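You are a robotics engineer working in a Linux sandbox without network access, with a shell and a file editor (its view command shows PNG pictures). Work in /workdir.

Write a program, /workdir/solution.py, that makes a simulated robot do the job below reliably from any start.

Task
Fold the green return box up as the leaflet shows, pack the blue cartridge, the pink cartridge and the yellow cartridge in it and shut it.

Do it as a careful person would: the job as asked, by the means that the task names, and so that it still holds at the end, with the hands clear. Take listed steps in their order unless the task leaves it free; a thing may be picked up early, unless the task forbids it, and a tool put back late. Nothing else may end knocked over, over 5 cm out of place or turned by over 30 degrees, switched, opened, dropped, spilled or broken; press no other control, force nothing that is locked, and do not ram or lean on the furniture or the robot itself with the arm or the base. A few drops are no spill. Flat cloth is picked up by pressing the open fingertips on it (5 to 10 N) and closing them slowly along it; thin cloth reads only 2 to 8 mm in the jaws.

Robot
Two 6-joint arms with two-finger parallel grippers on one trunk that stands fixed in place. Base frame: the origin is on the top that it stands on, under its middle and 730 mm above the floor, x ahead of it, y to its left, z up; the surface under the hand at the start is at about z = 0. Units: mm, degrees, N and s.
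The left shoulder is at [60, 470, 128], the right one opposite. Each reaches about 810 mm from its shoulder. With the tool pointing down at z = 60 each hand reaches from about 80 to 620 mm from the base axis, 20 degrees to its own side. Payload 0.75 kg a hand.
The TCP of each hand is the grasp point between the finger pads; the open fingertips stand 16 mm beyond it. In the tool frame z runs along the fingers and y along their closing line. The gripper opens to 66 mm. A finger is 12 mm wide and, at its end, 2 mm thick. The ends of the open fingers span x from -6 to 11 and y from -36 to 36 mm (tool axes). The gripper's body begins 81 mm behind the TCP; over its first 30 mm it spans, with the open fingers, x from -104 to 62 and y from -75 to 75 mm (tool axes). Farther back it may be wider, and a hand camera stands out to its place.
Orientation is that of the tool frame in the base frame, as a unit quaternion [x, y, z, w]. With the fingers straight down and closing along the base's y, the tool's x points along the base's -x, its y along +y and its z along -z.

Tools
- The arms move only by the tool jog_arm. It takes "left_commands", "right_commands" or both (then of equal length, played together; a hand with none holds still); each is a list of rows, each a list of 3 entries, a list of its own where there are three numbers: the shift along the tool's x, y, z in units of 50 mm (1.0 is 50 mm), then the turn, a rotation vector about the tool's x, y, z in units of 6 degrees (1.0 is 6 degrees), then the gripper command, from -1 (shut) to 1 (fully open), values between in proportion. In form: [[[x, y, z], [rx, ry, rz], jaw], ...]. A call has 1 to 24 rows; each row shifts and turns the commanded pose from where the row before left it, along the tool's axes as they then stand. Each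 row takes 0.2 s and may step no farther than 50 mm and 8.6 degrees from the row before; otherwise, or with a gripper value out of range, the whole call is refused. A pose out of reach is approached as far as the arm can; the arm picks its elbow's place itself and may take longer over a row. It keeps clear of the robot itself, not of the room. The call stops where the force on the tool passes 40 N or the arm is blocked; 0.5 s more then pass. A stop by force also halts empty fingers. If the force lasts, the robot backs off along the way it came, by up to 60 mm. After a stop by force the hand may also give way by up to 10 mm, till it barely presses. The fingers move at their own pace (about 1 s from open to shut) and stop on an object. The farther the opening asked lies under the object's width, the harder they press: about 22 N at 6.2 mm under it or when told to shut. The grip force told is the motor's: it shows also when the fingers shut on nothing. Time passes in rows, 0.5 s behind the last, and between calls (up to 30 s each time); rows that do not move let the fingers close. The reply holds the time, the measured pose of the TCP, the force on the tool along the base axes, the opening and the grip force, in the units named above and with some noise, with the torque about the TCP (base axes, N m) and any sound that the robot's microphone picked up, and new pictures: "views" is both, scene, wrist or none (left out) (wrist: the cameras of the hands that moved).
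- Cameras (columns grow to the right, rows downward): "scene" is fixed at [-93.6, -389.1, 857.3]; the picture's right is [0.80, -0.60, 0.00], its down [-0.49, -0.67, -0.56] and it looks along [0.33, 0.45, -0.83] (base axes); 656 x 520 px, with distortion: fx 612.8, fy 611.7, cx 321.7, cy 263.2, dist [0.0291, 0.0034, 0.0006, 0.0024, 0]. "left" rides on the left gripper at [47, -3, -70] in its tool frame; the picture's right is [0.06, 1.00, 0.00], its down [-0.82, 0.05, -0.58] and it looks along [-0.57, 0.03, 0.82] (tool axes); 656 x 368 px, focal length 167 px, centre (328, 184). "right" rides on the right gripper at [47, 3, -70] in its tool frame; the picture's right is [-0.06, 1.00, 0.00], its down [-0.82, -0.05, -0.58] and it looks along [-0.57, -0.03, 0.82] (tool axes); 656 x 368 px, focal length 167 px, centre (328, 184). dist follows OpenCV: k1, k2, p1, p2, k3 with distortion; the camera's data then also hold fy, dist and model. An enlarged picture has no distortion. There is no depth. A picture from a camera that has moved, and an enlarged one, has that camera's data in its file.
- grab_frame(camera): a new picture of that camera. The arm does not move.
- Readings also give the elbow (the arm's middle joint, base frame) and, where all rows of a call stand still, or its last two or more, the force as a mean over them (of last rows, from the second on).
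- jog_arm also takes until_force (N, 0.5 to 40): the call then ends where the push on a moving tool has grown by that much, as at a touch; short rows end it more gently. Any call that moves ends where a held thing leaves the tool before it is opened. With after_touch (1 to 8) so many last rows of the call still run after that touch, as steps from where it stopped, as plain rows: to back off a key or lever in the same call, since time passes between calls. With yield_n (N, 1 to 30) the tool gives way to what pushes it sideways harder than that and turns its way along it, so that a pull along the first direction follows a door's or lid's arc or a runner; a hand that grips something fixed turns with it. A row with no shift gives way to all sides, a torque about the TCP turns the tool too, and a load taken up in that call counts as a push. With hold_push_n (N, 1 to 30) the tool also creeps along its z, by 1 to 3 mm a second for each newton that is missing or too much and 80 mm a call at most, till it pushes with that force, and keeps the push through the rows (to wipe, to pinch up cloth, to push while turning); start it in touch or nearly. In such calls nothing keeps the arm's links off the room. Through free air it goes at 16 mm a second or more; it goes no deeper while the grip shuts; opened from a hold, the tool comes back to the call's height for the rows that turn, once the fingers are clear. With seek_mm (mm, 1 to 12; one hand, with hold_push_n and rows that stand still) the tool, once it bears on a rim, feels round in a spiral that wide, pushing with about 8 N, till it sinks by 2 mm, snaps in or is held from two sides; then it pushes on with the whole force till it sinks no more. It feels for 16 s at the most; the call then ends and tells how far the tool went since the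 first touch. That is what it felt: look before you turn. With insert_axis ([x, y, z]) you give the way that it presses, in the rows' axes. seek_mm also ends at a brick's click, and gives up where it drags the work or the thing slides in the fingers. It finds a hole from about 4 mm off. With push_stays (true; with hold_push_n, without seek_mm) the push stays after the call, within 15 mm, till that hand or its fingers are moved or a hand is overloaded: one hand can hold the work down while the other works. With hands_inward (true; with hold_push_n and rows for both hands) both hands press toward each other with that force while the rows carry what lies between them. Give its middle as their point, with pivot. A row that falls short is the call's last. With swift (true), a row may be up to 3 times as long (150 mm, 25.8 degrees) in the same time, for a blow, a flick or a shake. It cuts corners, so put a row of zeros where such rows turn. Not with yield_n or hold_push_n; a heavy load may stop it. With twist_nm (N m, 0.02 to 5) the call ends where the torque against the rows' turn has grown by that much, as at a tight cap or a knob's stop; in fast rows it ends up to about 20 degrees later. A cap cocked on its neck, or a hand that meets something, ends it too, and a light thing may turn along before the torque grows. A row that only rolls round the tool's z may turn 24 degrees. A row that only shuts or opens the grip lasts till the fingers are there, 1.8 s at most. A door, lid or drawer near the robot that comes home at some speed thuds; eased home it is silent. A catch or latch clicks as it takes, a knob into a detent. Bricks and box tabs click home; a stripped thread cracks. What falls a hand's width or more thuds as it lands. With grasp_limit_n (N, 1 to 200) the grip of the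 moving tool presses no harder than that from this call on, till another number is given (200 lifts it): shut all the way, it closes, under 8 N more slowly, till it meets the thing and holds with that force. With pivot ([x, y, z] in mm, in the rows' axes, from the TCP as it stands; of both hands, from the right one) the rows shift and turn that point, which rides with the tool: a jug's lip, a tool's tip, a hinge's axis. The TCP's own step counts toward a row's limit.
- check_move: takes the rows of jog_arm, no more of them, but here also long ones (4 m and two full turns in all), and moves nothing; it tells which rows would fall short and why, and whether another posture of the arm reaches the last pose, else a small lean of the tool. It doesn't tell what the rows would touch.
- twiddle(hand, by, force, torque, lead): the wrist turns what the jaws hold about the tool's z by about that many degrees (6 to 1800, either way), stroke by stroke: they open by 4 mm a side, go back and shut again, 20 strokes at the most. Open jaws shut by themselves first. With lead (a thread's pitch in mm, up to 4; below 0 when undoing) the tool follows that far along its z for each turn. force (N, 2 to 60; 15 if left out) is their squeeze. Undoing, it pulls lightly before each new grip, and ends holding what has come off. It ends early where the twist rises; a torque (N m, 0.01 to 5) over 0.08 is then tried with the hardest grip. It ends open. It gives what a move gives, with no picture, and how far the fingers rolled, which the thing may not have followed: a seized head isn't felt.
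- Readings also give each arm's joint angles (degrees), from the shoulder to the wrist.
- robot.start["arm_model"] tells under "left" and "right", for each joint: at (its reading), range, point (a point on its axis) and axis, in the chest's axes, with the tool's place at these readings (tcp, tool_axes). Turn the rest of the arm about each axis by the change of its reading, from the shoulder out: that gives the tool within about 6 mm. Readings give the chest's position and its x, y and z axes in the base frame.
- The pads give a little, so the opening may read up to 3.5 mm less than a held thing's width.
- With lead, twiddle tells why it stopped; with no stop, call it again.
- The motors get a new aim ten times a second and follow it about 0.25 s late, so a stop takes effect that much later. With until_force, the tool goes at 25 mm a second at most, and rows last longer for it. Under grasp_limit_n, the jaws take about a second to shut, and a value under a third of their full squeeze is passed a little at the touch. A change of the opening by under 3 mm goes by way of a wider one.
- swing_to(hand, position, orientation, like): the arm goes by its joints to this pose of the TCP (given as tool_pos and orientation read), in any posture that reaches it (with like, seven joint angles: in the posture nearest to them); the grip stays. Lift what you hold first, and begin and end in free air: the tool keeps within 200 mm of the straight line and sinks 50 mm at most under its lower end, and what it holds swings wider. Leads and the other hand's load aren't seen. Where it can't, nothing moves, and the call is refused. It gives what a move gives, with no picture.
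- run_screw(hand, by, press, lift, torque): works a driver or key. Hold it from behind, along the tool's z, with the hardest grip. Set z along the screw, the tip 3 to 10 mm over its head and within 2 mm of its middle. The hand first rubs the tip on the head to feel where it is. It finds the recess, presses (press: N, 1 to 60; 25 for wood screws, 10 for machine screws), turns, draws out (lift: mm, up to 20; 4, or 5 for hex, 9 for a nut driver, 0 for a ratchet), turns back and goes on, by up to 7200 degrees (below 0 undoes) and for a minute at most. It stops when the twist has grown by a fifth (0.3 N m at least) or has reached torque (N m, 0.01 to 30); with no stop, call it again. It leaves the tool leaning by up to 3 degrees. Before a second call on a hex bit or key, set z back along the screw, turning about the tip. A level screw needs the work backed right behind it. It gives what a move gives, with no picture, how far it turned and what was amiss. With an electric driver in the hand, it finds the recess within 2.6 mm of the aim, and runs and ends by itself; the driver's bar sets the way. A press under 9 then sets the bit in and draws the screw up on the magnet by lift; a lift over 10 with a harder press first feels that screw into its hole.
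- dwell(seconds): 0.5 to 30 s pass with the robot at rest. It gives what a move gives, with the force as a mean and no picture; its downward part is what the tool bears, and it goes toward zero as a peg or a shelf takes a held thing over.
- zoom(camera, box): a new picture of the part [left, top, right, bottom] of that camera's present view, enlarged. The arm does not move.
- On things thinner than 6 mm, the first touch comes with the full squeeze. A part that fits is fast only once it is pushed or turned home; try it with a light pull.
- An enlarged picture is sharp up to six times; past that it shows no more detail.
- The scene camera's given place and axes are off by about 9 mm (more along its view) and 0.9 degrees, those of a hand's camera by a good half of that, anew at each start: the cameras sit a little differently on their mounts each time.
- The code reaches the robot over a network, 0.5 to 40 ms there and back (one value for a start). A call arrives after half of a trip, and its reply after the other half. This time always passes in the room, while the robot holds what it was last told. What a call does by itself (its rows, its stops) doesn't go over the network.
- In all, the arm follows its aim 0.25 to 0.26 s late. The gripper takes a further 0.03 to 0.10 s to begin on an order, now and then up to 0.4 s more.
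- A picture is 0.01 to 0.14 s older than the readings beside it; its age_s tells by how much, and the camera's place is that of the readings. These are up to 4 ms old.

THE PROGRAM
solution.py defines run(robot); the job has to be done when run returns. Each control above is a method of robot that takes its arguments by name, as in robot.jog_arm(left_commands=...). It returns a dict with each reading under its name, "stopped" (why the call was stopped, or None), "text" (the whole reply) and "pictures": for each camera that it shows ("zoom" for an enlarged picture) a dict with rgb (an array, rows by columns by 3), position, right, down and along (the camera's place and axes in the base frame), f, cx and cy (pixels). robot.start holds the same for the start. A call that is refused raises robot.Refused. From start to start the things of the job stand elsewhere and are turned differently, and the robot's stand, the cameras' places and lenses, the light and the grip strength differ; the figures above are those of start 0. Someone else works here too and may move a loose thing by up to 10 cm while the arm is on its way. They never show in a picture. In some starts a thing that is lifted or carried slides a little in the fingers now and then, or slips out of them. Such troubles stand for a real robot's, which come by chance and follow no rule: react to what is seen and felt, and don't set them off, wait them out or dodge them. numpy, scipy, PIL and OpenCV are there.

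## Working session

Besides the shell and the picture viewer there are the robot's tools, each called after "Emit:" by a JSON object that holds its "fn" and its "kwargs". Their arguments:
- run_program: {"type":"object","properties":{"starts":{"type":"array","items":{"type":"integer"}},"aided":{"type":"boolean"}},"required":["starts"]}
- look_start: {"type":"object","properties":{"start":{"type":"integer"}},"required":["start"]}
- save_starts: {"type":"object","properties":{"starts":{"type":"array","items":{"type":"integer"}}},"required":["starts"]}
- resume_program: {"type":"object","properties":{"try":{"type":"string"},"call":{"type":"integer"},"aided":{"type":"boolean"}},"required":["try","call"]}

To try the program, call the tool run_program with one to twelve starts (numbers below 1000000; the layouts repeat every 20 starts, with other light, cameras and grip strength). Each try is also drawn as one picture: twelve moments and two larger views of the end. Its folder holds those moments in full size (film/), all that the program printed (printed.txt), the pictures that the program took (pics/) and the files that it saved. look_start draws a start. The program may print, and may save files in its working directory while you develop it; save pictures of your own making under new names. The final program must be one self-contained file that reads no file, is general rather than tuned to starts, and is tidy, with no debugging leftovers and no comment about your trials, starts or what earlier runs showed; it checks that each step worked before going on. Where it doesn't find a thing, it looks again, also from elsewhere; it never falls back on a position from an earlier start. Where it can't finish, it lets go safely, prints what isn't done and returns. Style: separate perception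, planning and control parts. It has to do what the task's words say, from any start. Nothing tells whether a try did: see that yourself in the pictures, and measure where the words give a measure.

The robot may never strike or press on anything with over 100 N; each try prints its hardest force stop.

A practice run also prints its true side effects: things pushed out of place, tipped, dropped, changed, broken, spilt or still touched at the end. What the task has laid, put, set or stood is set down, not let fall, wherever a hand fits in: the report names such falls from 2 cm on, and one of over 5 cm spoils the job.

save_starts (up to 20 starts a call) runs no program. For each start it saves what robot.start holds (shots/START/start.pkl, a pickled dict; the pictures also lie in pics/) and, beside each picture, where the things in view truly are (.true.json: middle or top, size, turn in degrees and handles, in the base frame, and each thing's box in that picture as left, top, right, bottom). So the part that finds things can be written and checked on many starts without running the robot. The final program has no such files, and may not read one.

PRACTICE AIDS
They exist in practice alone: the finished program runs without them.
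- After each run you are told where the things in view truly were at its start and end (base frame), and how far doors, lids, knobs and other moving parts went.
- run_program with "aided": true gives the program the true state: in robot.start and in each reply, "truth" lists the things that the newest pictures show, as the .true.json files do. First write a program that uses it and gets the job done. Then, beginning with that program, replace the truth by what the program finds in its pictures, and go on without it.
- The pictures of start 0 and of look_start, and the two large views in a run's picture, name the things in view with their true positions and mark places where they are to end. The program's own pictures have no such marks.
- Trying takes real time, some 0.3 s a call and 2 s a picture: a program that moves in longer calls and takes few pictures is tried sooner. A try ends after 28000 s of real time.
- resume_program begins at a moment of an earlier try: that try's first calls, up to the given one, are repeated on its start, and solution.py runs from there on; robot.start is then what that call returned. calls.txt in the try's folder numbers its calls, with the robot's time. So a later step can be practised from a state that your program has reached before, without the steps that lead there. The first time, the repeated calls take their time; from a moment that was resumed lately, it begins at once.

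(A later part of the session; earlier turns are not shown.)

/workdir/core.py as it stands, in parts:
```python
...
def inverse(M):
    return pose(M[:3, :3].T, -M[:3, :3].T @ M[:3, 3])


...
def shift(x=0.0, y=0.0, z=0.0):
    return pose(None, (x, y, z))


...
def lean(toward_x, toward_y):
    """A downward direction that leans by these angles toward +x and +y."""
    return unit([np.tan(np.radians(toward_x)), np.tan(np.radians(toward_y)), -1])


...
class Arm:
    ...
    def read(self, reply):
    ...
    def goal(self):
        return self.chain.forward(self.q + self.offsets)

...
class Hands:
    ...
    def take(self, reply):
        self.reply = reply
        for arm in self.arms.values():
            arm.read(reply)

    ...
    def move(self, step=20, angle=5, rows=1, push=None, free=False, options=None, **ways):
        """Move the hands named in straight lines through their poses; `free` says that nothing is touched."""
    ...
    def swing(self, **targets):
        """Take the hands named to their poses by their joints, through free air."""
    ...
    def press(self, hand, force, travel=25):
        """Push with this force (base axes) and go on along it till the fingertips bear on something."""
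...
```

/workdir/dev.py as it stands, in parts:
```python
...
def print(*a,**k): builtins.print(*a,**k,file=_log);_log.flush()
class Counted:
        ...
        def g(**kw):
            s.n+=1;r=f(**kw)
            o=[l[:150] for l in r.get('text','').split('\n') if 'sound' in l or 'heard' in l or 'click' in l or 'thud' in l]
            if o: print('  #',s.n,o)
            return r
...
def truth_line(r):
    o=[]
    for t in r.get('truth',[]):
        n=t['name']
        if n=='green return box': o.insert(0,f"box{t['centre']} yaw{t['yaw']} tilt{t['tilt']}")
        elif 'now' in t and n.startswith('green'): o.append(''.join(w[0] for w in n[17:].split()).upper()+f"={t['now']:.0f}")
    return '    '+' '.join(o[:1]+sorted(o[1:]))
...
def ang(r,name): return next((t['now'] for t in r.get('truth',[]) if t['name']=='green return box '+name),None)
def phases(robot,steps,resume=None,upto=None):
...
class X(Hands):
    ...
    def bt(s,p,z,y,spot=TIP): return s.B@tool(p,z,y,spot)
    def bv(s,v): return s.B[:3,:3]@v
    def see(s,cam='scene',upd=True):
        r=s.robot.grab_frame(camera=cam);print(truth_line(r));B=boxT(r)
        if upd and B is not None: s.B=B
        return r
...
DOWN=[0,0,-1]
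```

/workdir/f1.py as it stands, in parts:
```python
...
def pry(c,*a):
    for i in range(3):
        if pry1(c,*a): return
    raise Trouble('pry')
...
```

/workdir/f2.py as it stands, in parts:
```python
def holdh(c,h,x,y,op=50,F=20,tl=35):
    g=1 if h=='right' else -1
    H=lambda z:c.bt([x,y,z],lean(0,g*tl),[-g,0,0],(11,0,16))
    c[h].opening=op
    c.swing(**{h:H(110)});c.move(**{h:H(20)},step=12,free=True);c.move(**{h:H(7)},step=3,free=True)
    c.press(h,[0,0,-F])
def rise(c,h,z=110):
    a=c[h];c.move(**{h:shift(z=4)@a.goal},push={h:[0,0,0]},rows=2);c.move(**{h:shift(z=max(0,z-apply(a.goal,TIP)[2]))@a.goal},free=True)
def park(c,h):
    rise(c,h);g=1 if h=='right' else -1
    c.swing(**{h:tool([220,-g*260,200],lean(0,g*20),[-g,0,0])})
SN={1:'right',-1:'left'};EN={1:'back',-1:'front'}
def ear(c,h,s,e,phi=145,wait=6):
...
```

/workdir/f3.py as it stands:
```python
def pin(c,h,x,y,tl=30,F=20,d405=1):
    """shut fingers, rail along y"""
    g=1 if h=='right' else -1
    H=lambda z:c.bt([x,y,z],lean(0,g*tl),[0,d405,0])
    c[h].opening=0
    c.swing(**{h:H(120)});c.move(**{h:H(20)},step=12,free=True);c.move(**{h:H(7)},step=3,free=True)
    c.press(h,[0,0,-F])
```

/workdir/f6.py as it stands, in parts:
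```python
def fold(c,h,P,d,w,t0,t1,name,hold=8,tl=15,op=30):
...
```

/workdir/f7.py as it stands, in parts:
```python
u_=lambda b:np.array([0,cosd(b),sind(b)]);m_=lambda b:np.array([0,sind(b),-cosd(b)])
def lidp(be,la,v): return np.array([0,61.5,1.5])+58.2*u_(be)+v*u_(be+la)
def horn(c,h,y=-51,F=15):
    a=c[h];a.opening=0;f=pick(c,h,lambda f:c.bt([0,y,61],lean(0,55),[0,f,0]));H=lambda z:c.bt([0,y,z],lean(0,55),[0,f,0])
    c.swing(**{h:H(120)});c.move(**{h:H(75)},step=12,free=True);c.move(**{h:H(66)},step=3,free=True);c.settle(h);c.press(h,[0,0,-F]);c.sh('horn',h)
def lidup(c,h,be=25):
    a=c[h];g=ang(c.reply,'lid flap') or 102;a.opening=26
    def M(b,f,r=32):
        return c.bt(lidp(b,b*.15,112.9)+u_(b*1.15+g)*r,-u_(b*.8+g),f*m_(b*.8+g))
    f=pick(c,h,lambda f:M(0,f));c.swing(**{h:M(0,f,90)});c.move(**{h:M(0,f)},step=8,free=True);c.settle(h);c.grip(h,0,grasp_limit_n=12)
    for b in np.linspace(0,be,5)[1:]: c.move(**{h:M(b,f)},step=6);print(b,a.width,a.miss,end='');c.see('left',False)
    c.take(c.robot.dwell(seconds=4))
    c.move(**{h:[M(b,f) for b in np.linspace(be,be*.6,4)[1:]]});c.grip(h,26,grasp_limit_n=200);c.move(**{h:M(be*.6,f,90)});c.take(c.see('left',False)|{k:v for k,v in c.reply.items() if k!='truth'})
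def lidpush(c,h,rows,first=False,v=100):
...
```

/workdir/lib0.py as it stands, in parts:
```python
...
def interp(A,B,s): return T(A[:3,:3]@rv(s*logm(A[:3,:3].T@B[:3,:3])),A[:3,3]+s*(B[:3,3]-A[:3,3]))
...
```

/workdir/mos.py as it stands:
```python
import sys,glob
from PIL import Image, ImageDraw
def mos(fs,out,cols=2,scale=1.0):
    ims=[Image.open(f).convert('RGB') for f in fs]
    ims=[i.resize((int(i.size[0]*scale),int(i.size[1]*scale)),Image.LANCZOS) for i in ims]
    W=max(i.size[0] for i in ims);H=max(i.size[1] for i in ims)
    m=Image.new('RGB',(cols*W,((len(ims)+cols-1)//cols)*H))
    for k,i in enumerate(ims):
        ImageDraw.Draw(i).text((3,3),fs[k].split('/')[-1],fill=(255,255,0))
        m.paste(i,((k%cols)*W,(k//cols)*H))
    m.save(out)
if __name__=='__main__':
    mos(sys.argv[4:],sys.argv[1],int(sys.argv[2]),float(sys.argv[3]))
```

Emit:
{"fn": "resume_program", "kwargs": {"try": "050_start13", "call": 481, "aided": true}}

```text
start 13: the program ran to its end; ended at 873 s after 30 calls; force stops 0; side effects: none; picture: runs/052_start13/film.png
truly, at the start (base frame, mm): green return box middle [295.0, 174.0, 2.0], turned -7.0 degrees; blue cartridge middle [189.0, -112.0, 8.0], turned 153.0 degrees; green return box inside top [295.0, 176.0, 3.0], turned -7.0 degrees; pink cartridge middle [448.0, -62.0, 8.0], turned 85.0 degrees; yellow cartridge middle [424.0, -152.0, 8.0], turned 16.0 degrees; green return box right side middle [404.0, 160.0, 2.0], turned to -0.0 degrees (shut 90.0, open 0.0); green return box right front ear middle [393.0, 73.0, 2.0], turned to -0.0 degrees (shut 90.0, open 0.0); green return box right back ear middle [415.0, 247.0, 2.0], turned to 0.0 degrees (shut 90.0, open 0.0); green return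 box front wall middle [283.0, 84.0, 2.0], turned to -0.0 degrees (shut 90.0, open 0.0); green return box back wall middle [306.0, 264.0, 2.0], turned to -0.0 degrees (shut 90.0, open 0.0); green return box wall top middle [279.0, 52.0, 2.0], turned to -0.0 degrees (shut 90.0, open 0.0); green return box inner wall middle [275.0, 20.0, 2.0], turned to -0.0 degrees (shut 90.0, open 0.0); green return box right lid wing middle [414.0, 340.0, 2.0], turned to 0.0 degrees (shut 90.0, open 0.0); green return box lid middle [316.0, 349.0, 2.0], turned to -0.0 degrees (shut 90.0, open 0.0); leaflet middle [598.0, 319.0, 133.0], turned -88.0 degrees; green return box left side middle [185.0, 187.0, 2.0], turned to -0.0 degrees (shut 90.0, open 0.0)
truly, at the end (base frame, mm): green return box middle [206.0, -62.0, 2.0], turned -4.0 degrees; blue cartridge middle [154.0, -188.0, 8.0], turned 174.0 degrees; green return box inside top [206.0, -61.0, 3.0], turned -4.0 degrees; pink cartridge middle [448.0, -62.0, 8.0], turned 85.0 degrees; yellow cartridge middle [424.0, -152.0, 8.0], turned 16.0 degrees; green return box wall top middle [202.0, -121.0, 60.0], turned to 90.8 degrees (shut 90.0, open 0.0); green return box front wall middle [202.0, -124.0, 31.0], turned to 89.5 degrees (shut 90.0, open 0.0); green return box inner wall middle [202.0, -117.0, 31.0], turned to 88.5 degrees (shut 90.0, open 0.0); green return box lid flap middle [209.0, -13.0, 145.0], turned to 102.4 degrees (shut 90.0, open 0.0); green return box lid middle [212.0, 22.0, 101.0], turned to 53.9 degrees (shut 90.0, open 0.0); green return box right side middle [287.0, -68.0, 31.0], turned to 90.0 degrees (shut 90.0, open 0.0); green return box right lid wing middle [286.0, -4.0, 99.0], turned to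 94.5 degrees (shut 90.0, open 0.0); green return box left side middle [125.0, -57.0, 31.0], turned to 90.0 degrees (shut 90.0, open 0.0); green return box left lid wing middle [134.0, 7.0, 99.0], turned to 92.2 degrees (shut 90.0, open 0.0); green return box right back ear middle [262.0, -8.0, 31.0], turned to 89.6 degrees (shut 90.0, open 0.0); green return box left back ear middle [158.0, -1.0, 31.0], turned to 89.7 degrees (shut 90.0, open 0.0)
truly, parts that move: green return box right side turns from 90 (shut) to 0 (open) degrees: -0 at the start, -0 to 90 on the way, 90 at the end; green return box right front ear turns from 90 (shut) to 0 (open) degrees: -0 at the start, -0 to -0 on the way, -0 at the end; green return box right back ear turns from 90 (shut) to 0 (open) degrees: 0 at the start, 0 to 94 on the way, 89.6 at the end; green return box front wall turns from 90 (shut) to 0 (open) degrees: -0 at the start, -0 to 90.5 on the way, 89.5 at the end; green return box back wall turns from 90 (shut) to 0 (open) degrees: -0 at the start, -0 to 90.6 on the way, 50.1 at the end; green return box wall top turns from 90 (shut) to 0 (open) degrees: -0 at the start, -0 to 90.9 on the way, 90.8 at the end; green return box inner wall turns from 90 (shut) to 0 (open) degrees: -0 at the start, -0 to 88.5 on the way, 88.5 at the end; green return box right lid wing turns from 90 (shut) to 0 (open) degrees: 0 at the start, 0 to 94.5 on the way, 94.5 at the end
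```

```bash
cd /workdir && ./lg; ls runs/052_start13/pics | tail -30
```

```text
 box[206, -50, 2] yaw-2 BW=4 L=7 LBE=93 LF=94 LLW=92 LS=89 RBE=94 RLW=94 WT=89
(35, 12) [-1.5 -1.1 1.4] box[207, -52, 2] yaw-4 BW=27 L=28 LBE=93 LF=94 LLW=92 LS=89 RBE=94 RLW=94 WT=91
(60, 15) [-0.8 -2.3 1.2] box[207, -52, 2] yaw-4 BW=50 L=29 LBE=93 LF=94 LLW=92 LS=89 RBE=94 RLW=94 WT=91
(90, 18) [-0.2 -1.8 0.5] box[207, -52, 2] yaw-4 BW=83 L=27 LBE=93 LF=94 LLW=92 LS=89 RBE=94 RLW=94 WT=91
(90, 42) [-0.3 -0.9 -1.7] box[207, -52, 2] yaw-4 BW=90 L=40 LBE=93 LF=94 LLW=92 LS=89 RBE=94 RLW=94 WT=91 | box[207, -52, 2] yaw-4 BW=90 L=40 LBE=93 LF=94 LLW=92 LS=89 RBE=94 RLW=94 WT=91
CK half 489 t 822.8 | box[207, -53, 2] yaw-4 BW=90 L=40 LBE=93 LF=94 LLW=92 LS=89 RBE=94 RLW=94 WT=91
[-7.9 3.1 -1.9] box[207, -54, 2] yaw-3 BW=90 L=40 LBE=93 LF=98 LLW=92 LS=89 RBE=94 RLW=94 WT=91
52 [-5.6 1.4 -2.2] [-0.2 0.4 -1.6] box[208, -57, 2] yaw-4 BW=90 L=50 LBE=93 LF=112 LLW=92 LS=89 RBE=94 RLW=94 WT=91
60 [-4.5 0.2 -2.1] [-0.5 0.5 -1.7] box[208, -57, 2] yaw-4 BW=90 L=58 LBE=93 LF=117 LLW=92 LS=89 RBE=94 RLW=94 WT=91
68 [-1.5 -0.1 -1.9] [-0.8 -0.7 -3.3] box[208, -56, 2] yaw-4 BW=90 L=66 LBE=93 LF=116 LLW=92 LS=89 RBE=94 RLW=94 WT=91 | box[208, -56, 2] yaw-4 BW=90 L=66 LBE=93 LF=116 LLW=92 LS=89 RBE=94 RLW=94 WT=91 | box[208, -56, 2] yaw-4 BW=90 IW=88 L=66 LBE=93 LF=103 LLW=92 LS=89 RBE=94 RLW=94 WT=91
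(90, 76) [-1.3 0.7 -3.6] box[208, -57, 2] yaw-4 BW=90 IW=88 L=74 LBE=93 LF=103 LLW=92 LS=89 RBE=94 RLW=94 WT=91
(90, 83) [-1.4 0.8 -3.2] box[208, -57, 2] yaw-4 BW=90 IW=88 L=82 LBE=93 LF=103 LLW=92 LS=89 RBE=94 RLW=94 WT=91
(90, 90) [-1.4 1.1 -3.2] box[209, -58, 2] yaw-4 BW=90 IW=88 L=89 LBE=93 LF=102 LLW=92 LS=89 RBE=94 RLW=94 WT=91 | box[207, -53, 2] yaw-4 BW=91 IW=88 L=94 LBE=93 LF=103 LLW=92 RBE=94 RLW=94 WT=91 | box[207, -54, 2] yaw-4 BW=91 L=94 LBE=93 LF=104 LLW=92 RBE=94 RLW=94 WT=91 | box[206, -62, 2] yaw-4 BW=
CK shut 511 t 852.3
547_left.json
547_left.png
548_left.json
548_left.png
555_scene.json
555_scene.png
558_scene.json
558_scene.png
563_scene.json
563_scene.png
565_scene.json
565_scene.png
572_scene.json
572_scene.png
575_scene.json
575_scene.png
577_scene.json
577_scene.png
```

View /workdir/runs/052_start13/film.png

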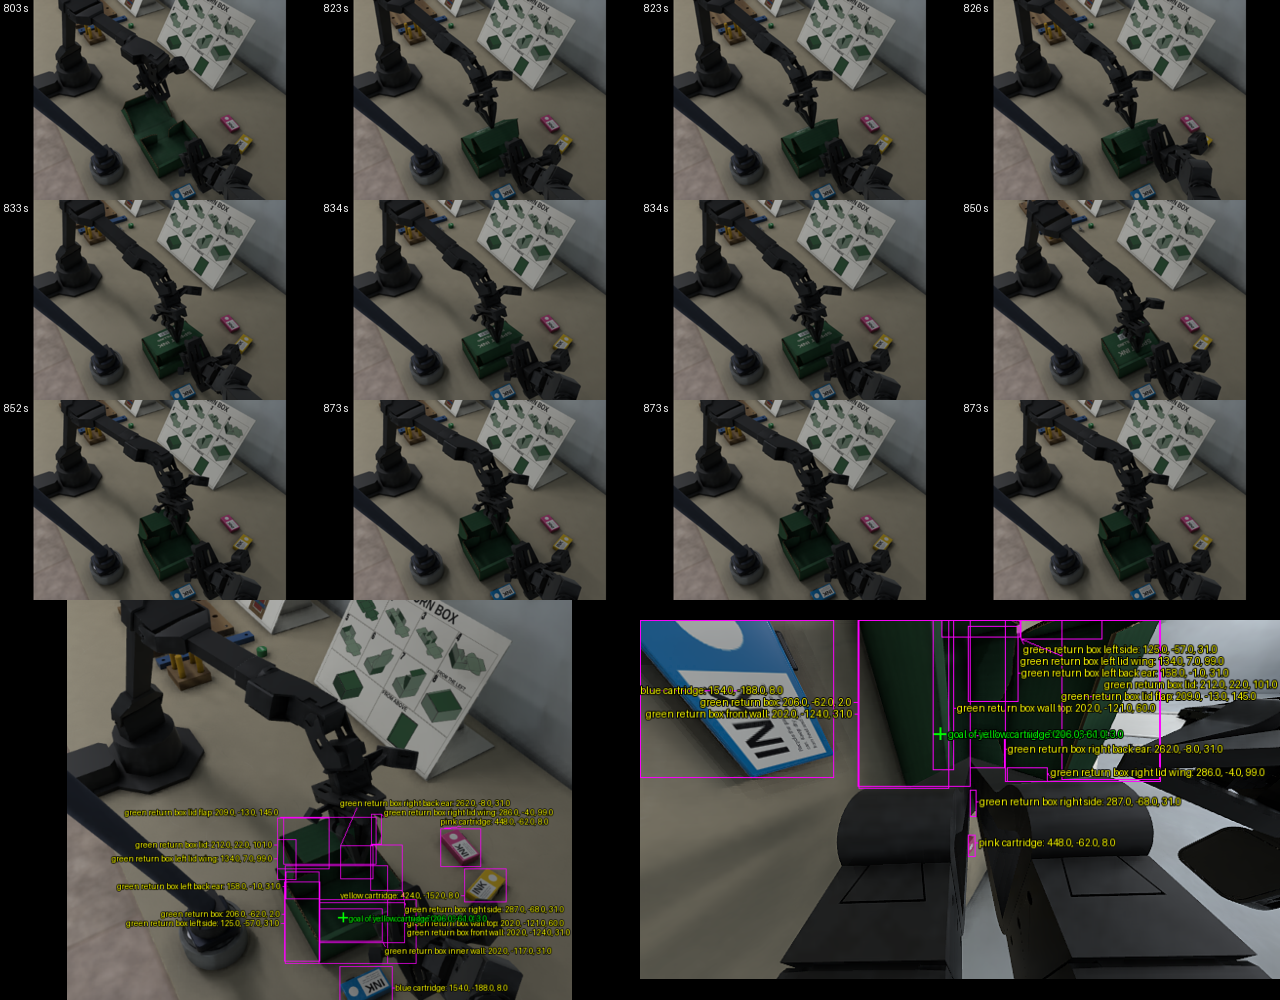

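```bash
cd /workdir; ls runs/046_start13 runs/050_start13; for r in 046 047 050; do echo "## $r"; tail -n 22 runs/${r}_start13/solution.py 2>/dev/null | grep -v '^ *$' | awk '/^def (moved|flap|wings|ears|up|run|top)/{p=1} p' | cut -c1-260; done
```

```text
runs/046_start13:
calls.txt
film
film.png
flap.ck
log.txt
pics
printed.txt
solution.py

runs/050_start13:
calls.txt
ears.ck
film
film.png
log.txt
pics
printed.txt
shut.ck
solution.py
up.ck
## 046
def top(c): pass
def moved(c): carry(c,'right',-130)
def flap(c):
    c.see();pry(c,'left',[0,232.6,0],[0,1,0],49,40,'lid flap');holdh(c,'right',0,135);c.see()
    fold(c,'left',[0,232.6,0],[0,1,0],49,ang(c.reply,'lid flap') or 17,176,'lid flap',tl=25);rise(c,'left');park(c,'right');c.see()
def wings(c):
    for s in(1,-1):
        n=SN[s]+' lid wing';pry(c,'left',[76.7*s,192,0],[s,0,0],50.3,40,n)
    for s in(1,-1):
        n=SN[s]+' lid wing';holdh(c,'right',-20*s,130);c.see()
        fold(c,'left',[76.7*s,192,0],[s,0,0],50.3,ang(c.reply,n) or 17,158,n);rise(c,'left');rise(c,'right',40)
    park(c,'right');c.see()
def run(robot): phases(robot,[moved,flap,wings],('045_start13','moved'))
## 047
def flap(c): pass
def wings(c):
    for s in(1,-1):
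        n=SN[s]+' lid wing';pry(c,'left',[76.7*s,192,0],[s,0,0],50.3,40,n)
    c.swing(left=c.bt([100,230,120],DOWN,[1,0,0]))
    for s in(1,-1):
        n=SN[s]+' lid wing';holdh(c,'right',-20*s,128);c.see()
        fold(c,'left',[76.7*s,192,0],[s,0,0],50.3,ang(c.reply,n) or 20,158,n);rise(c,'left');rise(c,'right',40)
    park(c,'right');c.see()
def run(robot): phases(robot,[flap,wings],('046_start13','flap'))
## 050
def wings(c): pass
def ears(c):
    horn(c,'right');c.see()
    for s in(1,-1):
        c.take(c.see()|{k:v for k,v in c.reply.items() if k!='truth'});ear(c,'left',s,1,158)
def up(c):
    lidup(c,'left',30)
def shut(c):
    lidpush(c,'left',[(35,8),(60,8),(90,8),(90,25),(90,40),(90,55),(90,62),(90,68),(90,75)],True);c.see(upd=False)
    a=c['right'];c.move(right=shift(z=2)@a.goal,push={'right':[0,0,0]},rows=2);c.move(right=a.goal@shift(z=-40));c.see(upd=False)
    lidpush(c,'left',[(90,83),(90,90)]);c.press('left',[0,0,-8],8);c.take(c.robot.dwell(seconds=8));c.see(upd=False);rise(c,'left',150);c.see();c.robot.dwell(seconds=20);c.see()
def run(robot): phases(robot,[wings,ears,up,shut],('047_start13','wings'))
```

```bash
cd /workdir && cat >> f7.py <<'EOF'
def tuck2(c,g,ty=-46,v=75):
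    a=c['right'];z=lean(0,30);f=1 if (inverse(c.B)@a.goal)[1,1]>0 else -1
    def C(la,ph=None,out=0,low=10):
        P=lidp(90,la,112.9);b=90+la+ph if ph else 270-np.degrees(np.arcsin((P[1]-ty)/49))
        T=P+u_(b)*49;return c.bt(np.array([0,T[1]-3-out,max(62.5,T[2]-low)]),z,[0,f,0]),b-90-la
    Lp=lambda la:c.bt(lidp(90,la,v)+m_(90+la)*2,lean(0,-np.interp(90+la,[120,180],[48,30])),[0,c.f,0])
    l0=c.g[1];c.move(right=shift(z=2)@a.goal,push={'right':[0,0,0]},rows=2);c.move(right=[a.goal@shift(z=-45),C(l0,g,25,16)[0],C(l0,g,8,16)[0]]);c.see(upd=False)
    c.move(right=[C(l0,p,0,w)[0] for p,w in zip(np.linspace(g,C(l0)[1],5),np.linspace(16,10,5))],step=6);print(a.miss,truth_line(c.reply))
    for l1 in(60,69):
        ls=np.linspace(l0,l1,3)[1:];c.move(right=[C(l)[0] for l in ls],left=[Lp(l) for l in ls],step=6);l0=l1;print(l1,a.miss,c['left'].miss,truth_line(c.reply))
    c.move(right=[shift(*c.bv([0,-25,8]))@a.goal,shift(*c.bv([0,-60,30]))@a.goal]);c.g=(90,69);c.see(upd=False)
EOF
cat > e7.py <<'EOF'
def moved(c): pass
def flap(c):
    c.see();pry(c,'left',[0,232.6,0],[0,1,0],49,40,'lid flap');holdh(c,'right',0,135);c.see()
    fold(c,'left',[0,232.6,0],[0,1,0],49,ang(c.reply,'lid flap') or 17,120,'lid flap',tl=25);rise(c,'left');park(c,'right');c.see()
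def wings(c):
    for s in(1,-1):
        n=SN[s]+' lid wing';pry(c,'left',[76.7*s,192,0],[s,0,0],52,40,n)
    c.swing(left=c.bt([100,230,120],DOWN,[1,0,0]))
    for s in(1,-1):
        n=SN[s]+' lid wing';holdh(c,'right',-20*s,128);c.see()
        fold(c,'left',[76.7*s,192,0],[s,0,0],50.3,ang(c.reply,n) or 20,152,n);rise(c,'left');rise(c,'right',40)
    park(c,'right');c.see()
def ears(c):
    horn(c,'right');c.see()
    for s in(1,-1):
        c.take(c.see()|{k:v for k,v in c.reply.items() if k!='truth'});ear(c,'left',s,1,158)
def up(c):
    c.take(c.see()|{k:v for k,v in c.reply.items() if k!='truth'});lidup(c,'left',30)
def half(c):
    lidpush(c,'left',[(35,12),(60,15),(90,18),(90,52)],True,v=75);c.see()
def shut(c):
    tuck2(c,ang(c.see(upd=False),'lid flap') or 70)
    lidpush(c,'left',[(90,76),(90,83),(90,90)],v=75);c.press('left',[0,0,-8],8);print(truth_line(c.reply));c.take(c.robot.dwell(seconds=8));c.see(upd=False);rise(c,'left',190);c.see();c.robot.dwell(seconds=20);c.see()
def run(robot): phases(robot,[moved,flap,wings,ears,up,half,shut],('045_start13','moved'))
EOF
./mk f1.py f2.py f3.py f4.py f5.py f6.py f7.py e7.py
```

```text
(no output)
```

Emit:
{"fn": "resume_program", "kwargs": {"try": "045_start13", "call": 278, "aided": true}}

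```text
start 13: the program ran to its end; ended at 864 s after 230 calls; force stops 1, the hardest at 40 N; side effects: none; picture: runs/053_start13/film.png
truly, at the start (base frame, mm): green return box middle [295.0, 174.0, 2.0], turned -7.0 degrees; blue cartridge middle [189.0, -112.0, 8.0], turned 153.0 degrees; green return box inside top [295.0, 176.0, 3.0], turned -7.0 degrees; pink cartridge middle [448.0, -62.0, 8.0], turned 85.0 degrees; yellow cartridge middle [424.0, -152.0, 8.0], turned 16.0 degrees; green return box right side middle [404.0, 160.0, 2.0], turned to -0.0 degrees (shut 90.0, open 0.0); green return box right front ear middle [393.0, 73.0, 2.0], turned to -0.0 degrees (shut 90.0, open 0.0); green return box right back ear middle [415.0, 247.0, 2.0], turned to 0.0 degrees (shut 90.0, open 0.0); green return box front wall middle [283.0, 84.0, 2.0], turned to -0.0 degrees (shut 90.0, open 0.0); green return box back wall middle [306.0, 264.0, 2.0], turned to -0.0 degrees (shut 90.0, open 0.0); green return box wall top middle [279.0, 52.0, 2.0], turned to -0.0 degrees (shut 90.0, open 0.0); green return box inner wall middle [275.0, 20.0, 2.0], turned to -0.0 degrees (shut 90.0, open 0.0); green return box right lid wing middle [414.0, 340.0, 2.0], turned to 0.0 degrees (shut 90.0, open 0.0); green return box lid middle [316.0, 349.0, 2.0], turned to -0.0 degrees (shut 90.0, open 0.0); leaflet middle [598.0, 319.0, 133.0], turned -88.0 degrees; green return box left side middle [185.0, 187.0, 2.0], turned to -0.0 degrees (shut 90.0, open 0.0)
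truly, at the end (base frame, mm): green return box middle [160.0, -129.0, 2.0], turned -26.0 degrees; blue cartridge middle [142.0, -211.0, 8.0], turned 158.0 degrees; green return box inside top [160.0, -127.0, 3.0], turned -26.0 degrees; pink cartridge middle [448.0, -62.0, 8.0], turned 85.0 degrees; yellow cartridge middle [424.0, -152.0, 8.0], turned 16.0 degrees; green return box wall top middle [134.0, -181.0, 60.0], turned to 89.4 degrees (shut 90.0, open 0.0); green return box front wall middle [133.0, -184.0, 31.0], turned to 89.5 degrees (shut 90.0, open 0.0); green return box right side middle [232.0, -164.0, 31.0], turned to 91.3 degrees (shut 90.0, open 0.0); green return box left side middle [86.0, -93.0, 31.0], turned to 89.7 degrees (shut 90.0, open 0.0); green return box right back ear middle [237.0, -90.0, 30.0], turned to 69.8 degrees (shut 90.0, open 0.0); green return box left back ear middle [141.0, -43.0, 31.0], turned to 68.2 degrees (shut 90.0, open 0.0); green return box back wall middle [199.0, -47.0, 2.0], turned to -0.0 degrees (shut 90.0, open 0.0); green return box right lid wing middle [306.0, 0.0, 22.0], turned to 92.9 degrees (shut 90.0, open 0.0); green return box lid middle [237.0, 30.0, 2.0], turned to -0.3 degrees (shut 90.0, open 0.0); green return box left lid wing middle [167.0, 67.0, 22.0], turned to 85.9 degrees (shut 90.0, open 0.0); green return box lid flap middle [271.0, 101.0, 11.0], turned to 21.9 degrees (shut 90.0, open 0.0)
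truly, parts that move: green return box right side turns from 90 (shut) to 0 (open) degrees: -0 at the start, -0 to 91.4 on the way, 91.3 at the end; green return box right front ear turns from 90 (shut) to 0 (open) degrees: -0 at the start, -0 to 90.1 on the way, 89.6 at the end; green return box right back ear turns from 90 (shut) to 0 (open) degrees: 0 at the start, 0 to 91.1 on the way, 69.8 at the end; green return box front wall turns from 90 (shut) to 0 (open) degrees: -0 at the start, -0 to 90.5 on the way, 89.5 at the end; green return box back wall turns from 90 (shut) to 0 (open) degrees: -0 at the start, -0.9 to 0.3 on the way, -0 at the end; green return box wall top turns from 90 (shut) to 0 (open) degrees: -0 at the start, -0 to 89.4 on the way, 89.4 at the end; green return box inner wall turns from 90 (shut) to 0 (open) degrees: -0 at the start, -0 to 90.8 on the way, 89.9 at the end; green return box right lid wing turns from 90 (shut) to 0 (open) degrees: 0 at the start, 0 to 156.1 on the way, 92.9 at the end
```

```bash
cd /workdir && ./lg
```

```text
 box[198, -51, 2] yaw-3 IW=91 WT=89
pry lid flap f1 [-0.6 230.9 6.4 -1. 286.8 0.9] k1 [-0.6 231.4 3.7 -0.8 287.4 1.4] w46.3 F9.3 -> 43.5 w46.2 F9 [-0.8 234.4 5.5] rest 20.7 | box[200, -56, 2] yaw-3 IW=91 LF=21 WT=89 | box[200, -56, 2] yaw-3 IW=91 LF=21
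fold lid flap 120 117.9 [-2.3 -1.7 0.8] 120 [-0.8 0.1 -1. ] box[200, -56, 2] yaw-3 IW=91 LF=119 rest 69.6 | box[200, -56, 2] yaw-3 IW=91 LF=70 WT=88
CK flap 319 t 526.5
pry right lid wing f1 [73.4 193.3 7.1 131.6 193.6 1.3] k3 [72.9 193.7 3.5 131.7 193.7 1.9] w49.9 F12.4 -> 42.6 w47.1 F8.7 [76.5 193.2 4.9] rest 20 | box[199, -56, 2] yaw-3 LF=69 RLW=20 WT=88
pry left lid wing f-1 [-74.2 192. 10.6 -132.7 191.7 4.3] k2 [-73.9 192.1 4. -133. 191.9 4.6] w47.1 F2.9 -> 0.2 w44.6 F0 [-75. 190.7 5.2] rest 0.4 | box[198, -63, 2] yaw-1 LF=69 RLW=20 WT=88
pry left lid wing f-1 [-73.2 191.1 8.3 -131.4 191.6 2. ] k2 [-73.1 191.9 4.2 -131.5 192.2 2.1] w50 F12.5 -> 43.2 w47 F8.3 [-78. 189. 5.5] rest 20.3 | box[203, -68, 2] yaw0 IW=91 LF=69 LLW=20 RLW=20 WT=88 | box[203, -68, 2] yaw0 IW=91 LF=69 LLW=20 RLW=20
fold right lid wing 152 147.5 [-4.9 -3.7 -0.5] 156.1 [3.2 2. 0.7] box[204, -67, 2] yaw0 IW=91 LF=69 LLW=20 RLW=156 RS=89 rest 93 | box[203, -67, 2] yaw0 IW=91 LF=69 LLW=20 RS=89
fold left lid wing 152 138.4 [14.1 18. -1. ] 156.2 [-2. -2.3 0.1] box[207, -68, 2] yaw2 IW=91 LF=69 LLW=156 RS=89 rest 85.9 | box[207, -68, 2] yaw2 IW=91 LF=69 LLW=86 RLW=93 WT=88
CK wings 427 t 697.2
horn r #434 tip [0.7 -51.3 62.2] err [0.6 -0.3 -0. ] F [-0.9 -3.2 15.7] 0 | box[207, -68, 2] yaw2 LF=69 LLW=86 RS=89 WT=89 | box[207, -68, 2] yaw2 LF=69 LLW=86 RS=89 WT=89
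 CUT stopped in row 2 (left hand): the force on the tool passed its limit at 40 N (the readings are from after the stop); the commanded pose is now the measured one []
right back ear w0 box[208, -68, 2] yaw1 RBE=80 RLW=93 RS=91 WT=89 rest 69.7 | box[208, -67, 2] yaw2 RBE=70 RLW=93 RS=91 WT=89
left back ear w2.3 box[177, -97, 3] yaw-22 tilt1 BW=-1 LBE=133 LLW=86 RBE=70 RS=91 WT=89 rest 68
CK ears 461 t 769.4 | box[171, -101, 2] yaw-26 LBE=68 LLW=86 RBE=70 RS=91 WT=89
7.5 0.1 [-2. 0.1 -1.1] box[171, -101, 2] yaw-26 LBE=68 LF=69 LLW=86 RBE=70 RLW=93 RS=91 WT=89
15 0.1 [-1.2 0.6 -1.4] box[171, -101, 2] yaw-26 LBE=68 LF=69 LLW=86 RBE=70 RLW=93 RS=91 WT=89
22.5 0.1 [-1.3 -0.9 -1.7] box[171, -101, 2] yaw-26 LBE=68 LF=69 LLW=86 RBE=70 RLW=93 RS=91 WT=89
30 0.1 [-2. -1.6 -2.5] box[171, -101, 2] yaw-26 LBE=68 LF=69 LLW=86 RBE=70 RLW=93 RS=91 WT=89 | box[171, -101, 2] yaw-26 LBE=68 LF=69 RBE=70 RLW=93 RS=91 WT=89
CK up 481 t 795.3
(35, 12) [-1.1 -0.3 1.8] box[160, -129, 2] yaw-26 LBE=68 LF=22 LLW=86 RBE=70 RLW=93 RS=91 WT=89
(60, 15) [-1.6 1.6 -0.1] box[160, -129, 2] yaw-26 LBE=68 LLW=86 RBE=70 RLW=93 RS=91 WT=89
(90, 18) [-1.7 -0.5 0.5] box[160, -129, 2] yaw-26 LBE=68 LLW=86 RBE=70 RLW=93 RS=91 WT=89
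(90, 52) [-2.6 -1.3 1.4] box[160, -129, 2] yaw-26 LBE=68 LLW=86 RBE=70 RLW=93 RS=91 WT=89 | box[160, -129, 2] yaw-26 LBE=68 LLW=86 RBE=70 RLW=93 RS=91 WT=89
CK half 488 t 815.1 | box[160, -129, 2] yaw-26 LBE=68 LLW=86 RBE=70 RLW=93 RS=91 WT=89 | box[160, -129, 2] yaw-26 LBE=68 LLW=86 RBE=70 RLW=93 RS=91 WT=89
[-5.7 -11.1 -14.4] box[160, -129, 2] yaw-26 LBE=68 LLW=86 RBE=70 RLW=93 RS=91 WT=89
60 [-6.2 -12.7 -16.1] [-3.3 0.8 1.1] box[160, -129, 2] yaw-26 LBE=68 LLW=86 RBE=70 RLW=93 RS=91 WT=89
69 [-6.3 -12.6 -15.9] [-3. 2.2 1.3] box[160, -129, 2] yaw-26 LBE=68 LLW=86 RBE=70 RLW=93 RS=91 WT=89 | box[160, -129, 2] yaw-26 LBE=68 LLW=86 RBE=70 RLW=93 RS=91 WT=89
(90, 76) [-3.5 0.2 0.1] box[160, -129, 2] yaw-26 LBE=68 LLW=86 RBE=70 RLW=93 RS=91 WT=89
(90, 83) [-4.1 1.3 1. ] box[160, -129, 2] yaw-26 LBE=68 LLW=86 RBE=70 RLW=93 RS=91 WT=89
(90, 90) [-5.4 1.1 1.2] box[160, -129, 2] yaw-26 LBE=68 LLW=86 RBE=70 RLW=93 RS=91 WT=89 | box[160, -129, 2] yaw-26 LBE=68 LLW=86 RBE=70 RLW=93 RS=91 WT=89 | box[160, -129, 2] yaw-26 LBE=68 LLW=86 RBE=70 RLW=93 RS=91 WT=89 | box[160, -129, 2] yaw-26 LBE=68 LLW=86 RBE=70 RLW=93 RS=91 WT=89 | box[160,
CK shut 508 t 843.6
```

View /workdir/runs/053_start13/film.png

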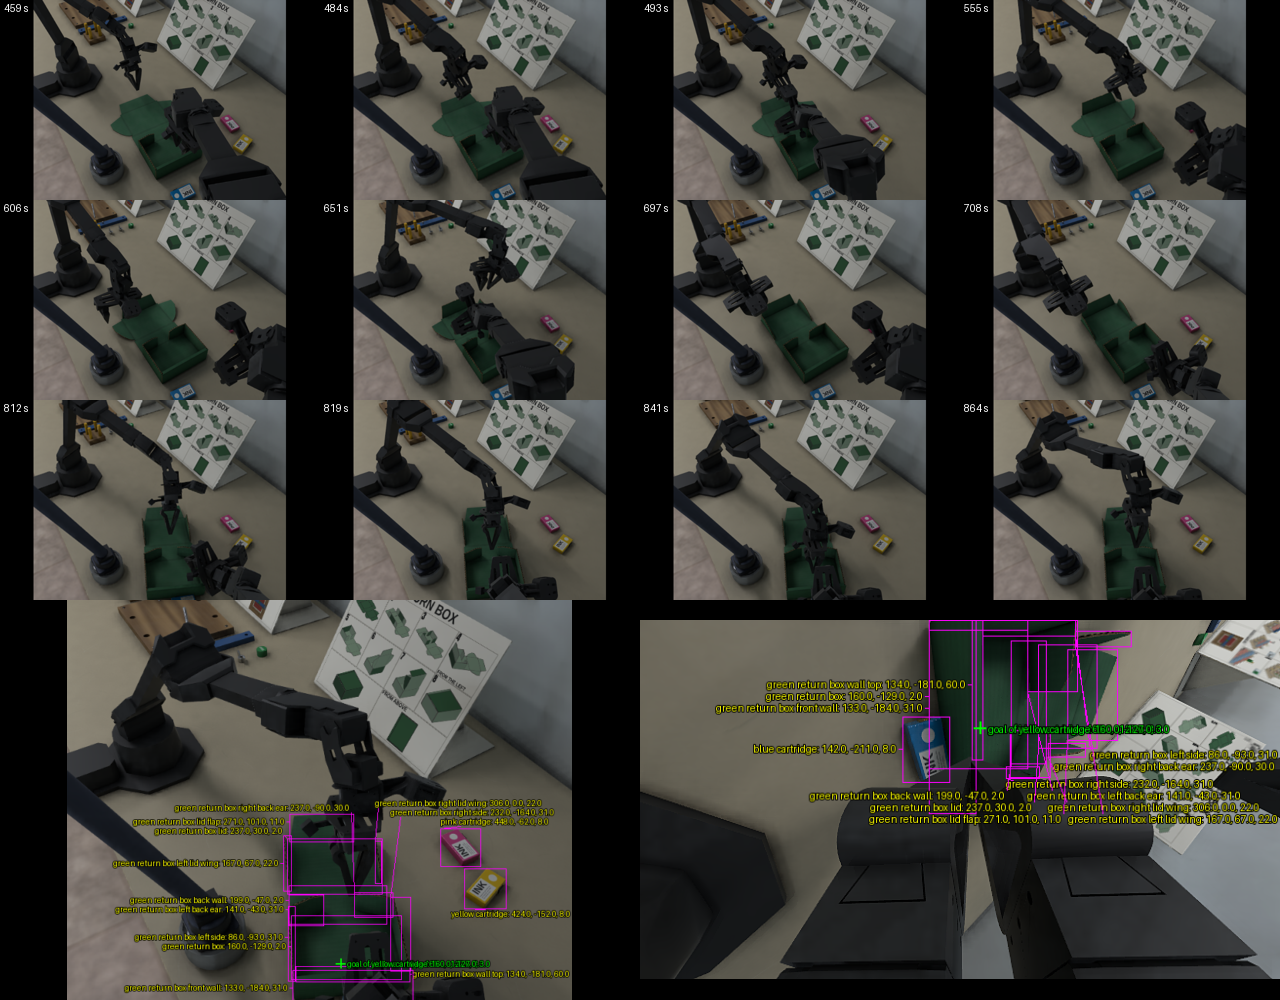

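```bash
cd /workdir; python - <<'EOF'
s=open('e7.py').read()
s=s.replace("""    horn(c,'right');c.see()
    for s in(1,-1):
        c.take(c.see()|{k:v for k,v in c.reply.items() if k!='truth'});ear(c,'left',s,1,158)
def up(c):
    c.take(c.see()|{k:v for k,v in c.reply.items() if k!='truth'});lidup(c,'left',30)""","""    horn(c,'right');c.swing(left=c.bt([0,110,170],DOWN,[0,-1,0]));r=c.see('left');c.see()
    for s in(1,-1):
        c.take(r|{k:v for k,v in c.reply.items() if k!='truth'});ear(c,'left',s,1,158);c.see()
def up(c):
    c.take(c.see()|{k:v for k,v in c.reply.items() if k!='truth'});lidup(c,'left',30)""").replace("('045_start13','moved')","('053_start13','wings')")
open('e7.py','w').write(s)
EOF
sed -i "s/g=ang(c.reply,'lid flap') or 102/g=ang(c.reply,'lid flap') or 69/" f7.py; ./mk f1.py f2.py f3.py f4.py f5.py f6.py f7.py e7.py
```

```text
(no output)
```

Emit:
{"fn": "resume_program", "kwargs": {"try": "053_start13", "call": 427, "aided": true}}

```text
start 13: the program ran to its end; ended at 875 s after 87 calls; force stops 1, the hardest at 40 N; side effects: none; picture: runs/054_start13/film.png
truly, at the start (base frame, mm): green return box middle [295.0, 174.0, 2.0], turned -7.0 degrees; blue cartridge middle [189.0, -112.0, 8.0], turned 153.0 degrees; green return box inside top [295.0, 176.0, 3.0], turned -7.0 degrees; pink cartridge middle [448.0, -62.0, 8.0], turned 85.0 degrees; yellow cartridge middle [424.0, -152.0, 8.0], turned 16.0 degrees; green return box right side middle [404.0, 160.0, 2.0], turned to -0.0 degrees (shut 90.0, open 0.0); green return box right front ear middle [393.0, 73.0, 2.0], turned to -0.0 degrees (shut 90.0, open 0.0); green return box right back ear middle [415.0, 247.0, 2.0], turned to 0.0 degrees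 (shut 90.0, open 0.0); green return box front wall middle [283.0, 84.0, 2.0], turned to -0.0 degrees (shut 90.0, open 0.0); green return box back wall middle [306.0, 264.0, 2.0], turned to -0.0 degrees (shut 90.0, open 0.0); green return box wall top middle [279.0, 52.0, 2.0], turned to -0.0 degrees (shut 90.0, open 0.0); green return box inner wall middle [275.0, 20.0, 2.0], turned to -0.0 degrees (shut 90.0, open 0.0); green return box right lid wing middle [414.0, 340.0, 2.0], turned to 0.0 degrees (shut 90.0, open 0.0); green return box lid middle [316.0, 349.0, 2.0], turned to -0.0 degrees (shut 90.0, open 0.0); leaflet middle [598.0, 319.0, 133.0], turned -88.0 degrees; green return box left side middle [185.0, 187.0, 2.0], turned to -0.0 degrees (shut 90.0, open 0.0)
truly, at the end (base frame, mm): green return box middle [180.0, -127.0, 2.0], turned -17.0 degrees; blue cartridge middle [149.0, -204.0, 8.0], turned 167.0 degrees; green return box inside top [181.0, -126.0, 3.0], turned -17.0 degrees; pink cartridge middle [448.0, -62.0, 8.0], turned 85.0 degrees; yellow cartridge middle [424.0, -152.0, 8.0], turned 16.0 degrees; green return box wall top middle [163.0, -183.0, 60.0], turned to 88.5 degrees (shut 90.0, open 0.0); green return box front wall middle [162.0, -187.0, 31.0], turned to 89.5 degrees (shut 90.0, open 0.0); green return box inner wall middle [164.0, -180.0, 31.0], turned to 90.8 degrees (shut 90.0, open 0.0); green return box right front ear middle [212.0, -198.0, 30.0], turned to 89.6 degrees (shut 90.0, open 0.0); green return box right side middle [258.0, -151.0, 31.0], turned to 91.3 degrees (shut 90.0, open 0.0); green return box left side middle [102.0, -104.0, 31.0], turned to 89.7 degrees (shut 90.0, open 0.0); green return box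 right back ear middle [251.0, -78.0, 30.0], turned to 70.8 degrees (shut 90.0, open 0.0); green return box left back ear middle [149.0, -47.0, 31.0], turned to 70.8 degrees (shut 90.0, open 0.0); green return box back wall middle [207.0, -41.0, 2.0], turned to -0.0 degrees (shut 90.0, open 0.0); green return box right lid wing middle [305.0, 22.0, 22.0], turned to 92.9 degrees (shut 90.0, open 0.0); green return box left lid wing middle [157.0, 67.0, 22.0], turned to 85.9 degrees (shut 90.0, open 0.0)
truly, parts that move: green return box right side turns from 90 (shut) to 0 (open) degrees: -0 at the start, -0 to 91.4 on the way, 91.3 at the end; green return box right front ear turns from 90 (shut) to 0 (open) degrees: -0 at the start, -0 to 89.6 on the way, 89.6 at the end; green return box right back ear turns from 90 (shut) to 0 (open) degrees: 0 at the start, 0 to 89.4 on the way, 70.8 at the end; green return box front wall turns from 90 (shut) to 0 (open) degrees: -0 at the start, -0 to 89.5 on the way, 89.5 at the end; green return box back wall turns from 90 (shut) to 0 (open) degrees: -0 at the start, -0.8 to 1.3 on the way, -0 at the end; green return box wall top turns from 90 (shut) to 0 (open) degrees: -0 at the start, -0 to 88.6 on the way, 88.5 at the end; green return box inner wall turns from 90 (shut) to 0 (open) degrees: -0 at the start, -0 to 90.8 on the way, 90.8 at the end; green return box right lid wing turns from 90 (shut) to 0 (open) degrees: 0 at the start, 0 to 156.1 on the way, 92.9 at the end
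```

```bash
cd /workdir && ./lg
```

```text
horn r #436 tip [0.9 -52.6 62.5] err [0.9 -1.6 -0. ] F [0.4 2. 11. ] 0.1 | box[207, -68, 2] yaw2 IW=91 LLW=86 RS=89 WT=88 | box[207, -68, 2] yaw2 IW=91 LLW=86 RS=89 WT=88
 CUT stopped in row 2 (left hand): the force on the tool passed its limit at 40 N (the readings are from after the stop); the commanded pose is now the measured one []
right back ear w0 box[207, -68, 2] yaw1 IW=91 RBE=76 RLW=93 RS=91 WT=88 rest 70.8 | box[207, -68, 2] yaw2 IW=91 RBE=71 RLW=93 RS=91 WT=88
left back ear w2.2 box[179, -99, 3] yaw-21 tilt1 BW=-1 IW=91 LBE=134 LLW=86 RBE=71 RS=91 WT=88 rest 70.8 | box[182, -95, 2] yaw-19 IW=91 LBE=71 LLW=86 RBE=71 RS=91 WT=88
CK ears 465 t 777.2 | box[182, -95, 2] yaw-19 IW=91 LBE=71 LLW=86 RBE=71 RS=91 WT=88
7.5 2.3 [-2.7 -0.8 0.6] box[185, -97, 6] yaw-18 tilt4 IW=91 L=1 LF=70 LLW=86 RBE=71 RLW=93 RS=91 WT=88
15 2.3 [-3.9 -0.7 -1. ] box[187, -102, 11] yaw-18 tilt8 IW=91 L=1 LF=71 LLW=86 RBE=71 RLW=93 RS=91 WT=88
22.5 2.3 [-3.9 -1.3 -1.3] box[186, -108, 16] yaw-17 tilt13 BW=1 IW=91 L=2 LF=72 LLW=86 RBE=71 RLW=93 RS=91 WT=88
30 2.3 [-5.1 -3.1 -2.4] box[185, -115, 21] yaw-17 tilt17 BW=1 IW=91 L=2 LBE=71 LF=74 RBE=71 RLW=93 RS=91 WT=88 | box[186, -103, 2] yaw-17 IW=91 LBE=71 LF=70 RBE=71 RLW=93 RS=91 WT=88
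CK up 486 t 806.4
(35, 12) [1. -0.3 -0.2] box[180, -127, 2] yaw-17 IW=91 LBE=71 LF=46 RBE=71 RS=91 WT=88
(60, 15) [0.4 -1.6 0.3] box[180, -127, 2] yaw-17 IW=91 LBE=71 LLW=86 RBE=71 RS=91 WT=88
(90, 18) [-0.8 -0.4 0.2] box[180, -127, 2] yaw-17 IW=91 LBE=71 LLW=86 RBE=71 RS=91 WT=88
(90, 52) [-1.7 -1. -1. ] box[180, -127, 2] yaw-17 IW=91 LBE=71 LLW=86 RBE=71 RS=91 WT=88 | box[180, -127, 2] yaw-17 IW=91 LBE=71 LLW=86 RBE=71 RS=91 WT=88
CK half 493 t 824.6 | box[180, -127, 2] yaw-17 IW=91 LBE=71 LLW=86 RBE=71 RS=91 WT=88 | box[180, -127, 2] yaw-17 IW=91 LBE=71 LLW=86 RBE=71 RS=91 WT=88
[-9.1 -8.1 -15.7] box[180, -127, 2] yaw-17 IW=91 LBE=71 LLW=86 RBE=71 RS=91 WT=88
60 [-8. -11. -17.8] [-3.5 -1. -2.5] box[180, -127, 2] yaw-17 IW=91 LBE=71 RBE=71 RLW=93 RS=91 WT=88
69 [-7.9 -10.9 -17.4] [-4. 0.7 -1.7] box[180, -127, 2] yaw-17 IW=91 LBE=71 RBE=71 RLW=93 RS=91 WT=88 | box[180, -127, 2] yaw-17 IW=91 LBE=71 RBE=71 RLW=93 RS=91 WT=88
(90, 76) [-3.1 1. -3. ] box[180, -127, 2] yaw-17 IW=91 LBE=71 RBE=71 RLW=93 RS=91 WT=88
(90, 83) [-3.3 -0.1 -2.4] box[180, -127, 2] yaw-17 IW=91 LBE=71 RBE=71 RLW=93 RS=91 WT=88
(90, 90) [-4. 0.1 -3.2] box[180, -127, 2] yaw-17 IW=91 LBE=71 RBE=71 RLW=93 RS=91 WT=88 | box[180, -127, 2] yaw-17 IW=91 LBE=71 RBE=71 RLW=93 RS=91 WT=88 | box[180, -127, 2] yaw-17 IW=91 LBE=71 RBE=71 RLW=93 RS=91 WT=88 | box[180, -127, 2] yaw-17 IW=91 LBE=71 LLW=86 RBE=71 RLW=93 RS=91 WT=88 | box[1
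CK shut 514 t 854.1
```

```bash
cd /workdir && ls runs/054_start13/pics | grep png | head -5; python mos.py a 2 1 $(ls runs/054_start13/pics/*.png | head -4); grep -n "" runs/054_start13/log.txt | sed -n 2,3p; grep -n "" runs/054_start13/calls.txt | sed -n 436,450p | cut -c1-200
```

```text
486_scene.png
497_left.png
498_scene.png
511_scene.png
524_scene.png
2:    box[207.0, -68.0, 2.0] yaw2.0 tilt0 BW=-0 FW=90 IW=91 L=0 LBE=83 LLW=86 LS=90 RBE=85 RFE=90 RS=89 WT=88
3:    box[207.0, -68.0, 2.0] yaw2.0 tilt0 BW=-0 FW=90 IW=91 L=0 LBE=83 LLW=86 LS=90 RBE=85 RFE=90 RS=89 WT=88
436:436 710.2 s jog_arm
437:437 714.0 s jog_arm
438:438 714.0 s grab_frame
439:439 714.0 s grab_frame
440:440 719.4 s jog_arm
441:441 721.1 s jog_arm
442:442 722.0 s jog_arm
443:443 722.9 s jog_arm
444:444 723.8 s jog_arm
445:445 724.8 s jog_arm
446:446 727.5 s jog_arm
447:447 732.7 s jog_arm
448:448 739.2 s dwell
449:449 742.9 s jog_arm
450:450 744.2 s jog_armTraceback (most recent call last):
    format = EXTENSION[ext]
             ~~~~~~~~~^^^^^
KeyError: ''

The above exception was the direct cause of the following exception:

Traceback (most recent call last):
  File "/workdir/mos.py", line 13, in <module>
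    mos(sys.argv[4:],sys.argv[1],int(sys.argv[2]),float(sys.argv[3]))
    ~~~^^^^^^^^^^^^^^^^^^^^^^^^^^^^^^^^^^^^^^^^^^^^^^^^^^^^^^^^^^^^^^
  File "/workdir/mos.py", line 11, in mos
    m.save(out)
    ~~~~~~^^^^^
ValueError: unknown file extension: 
```

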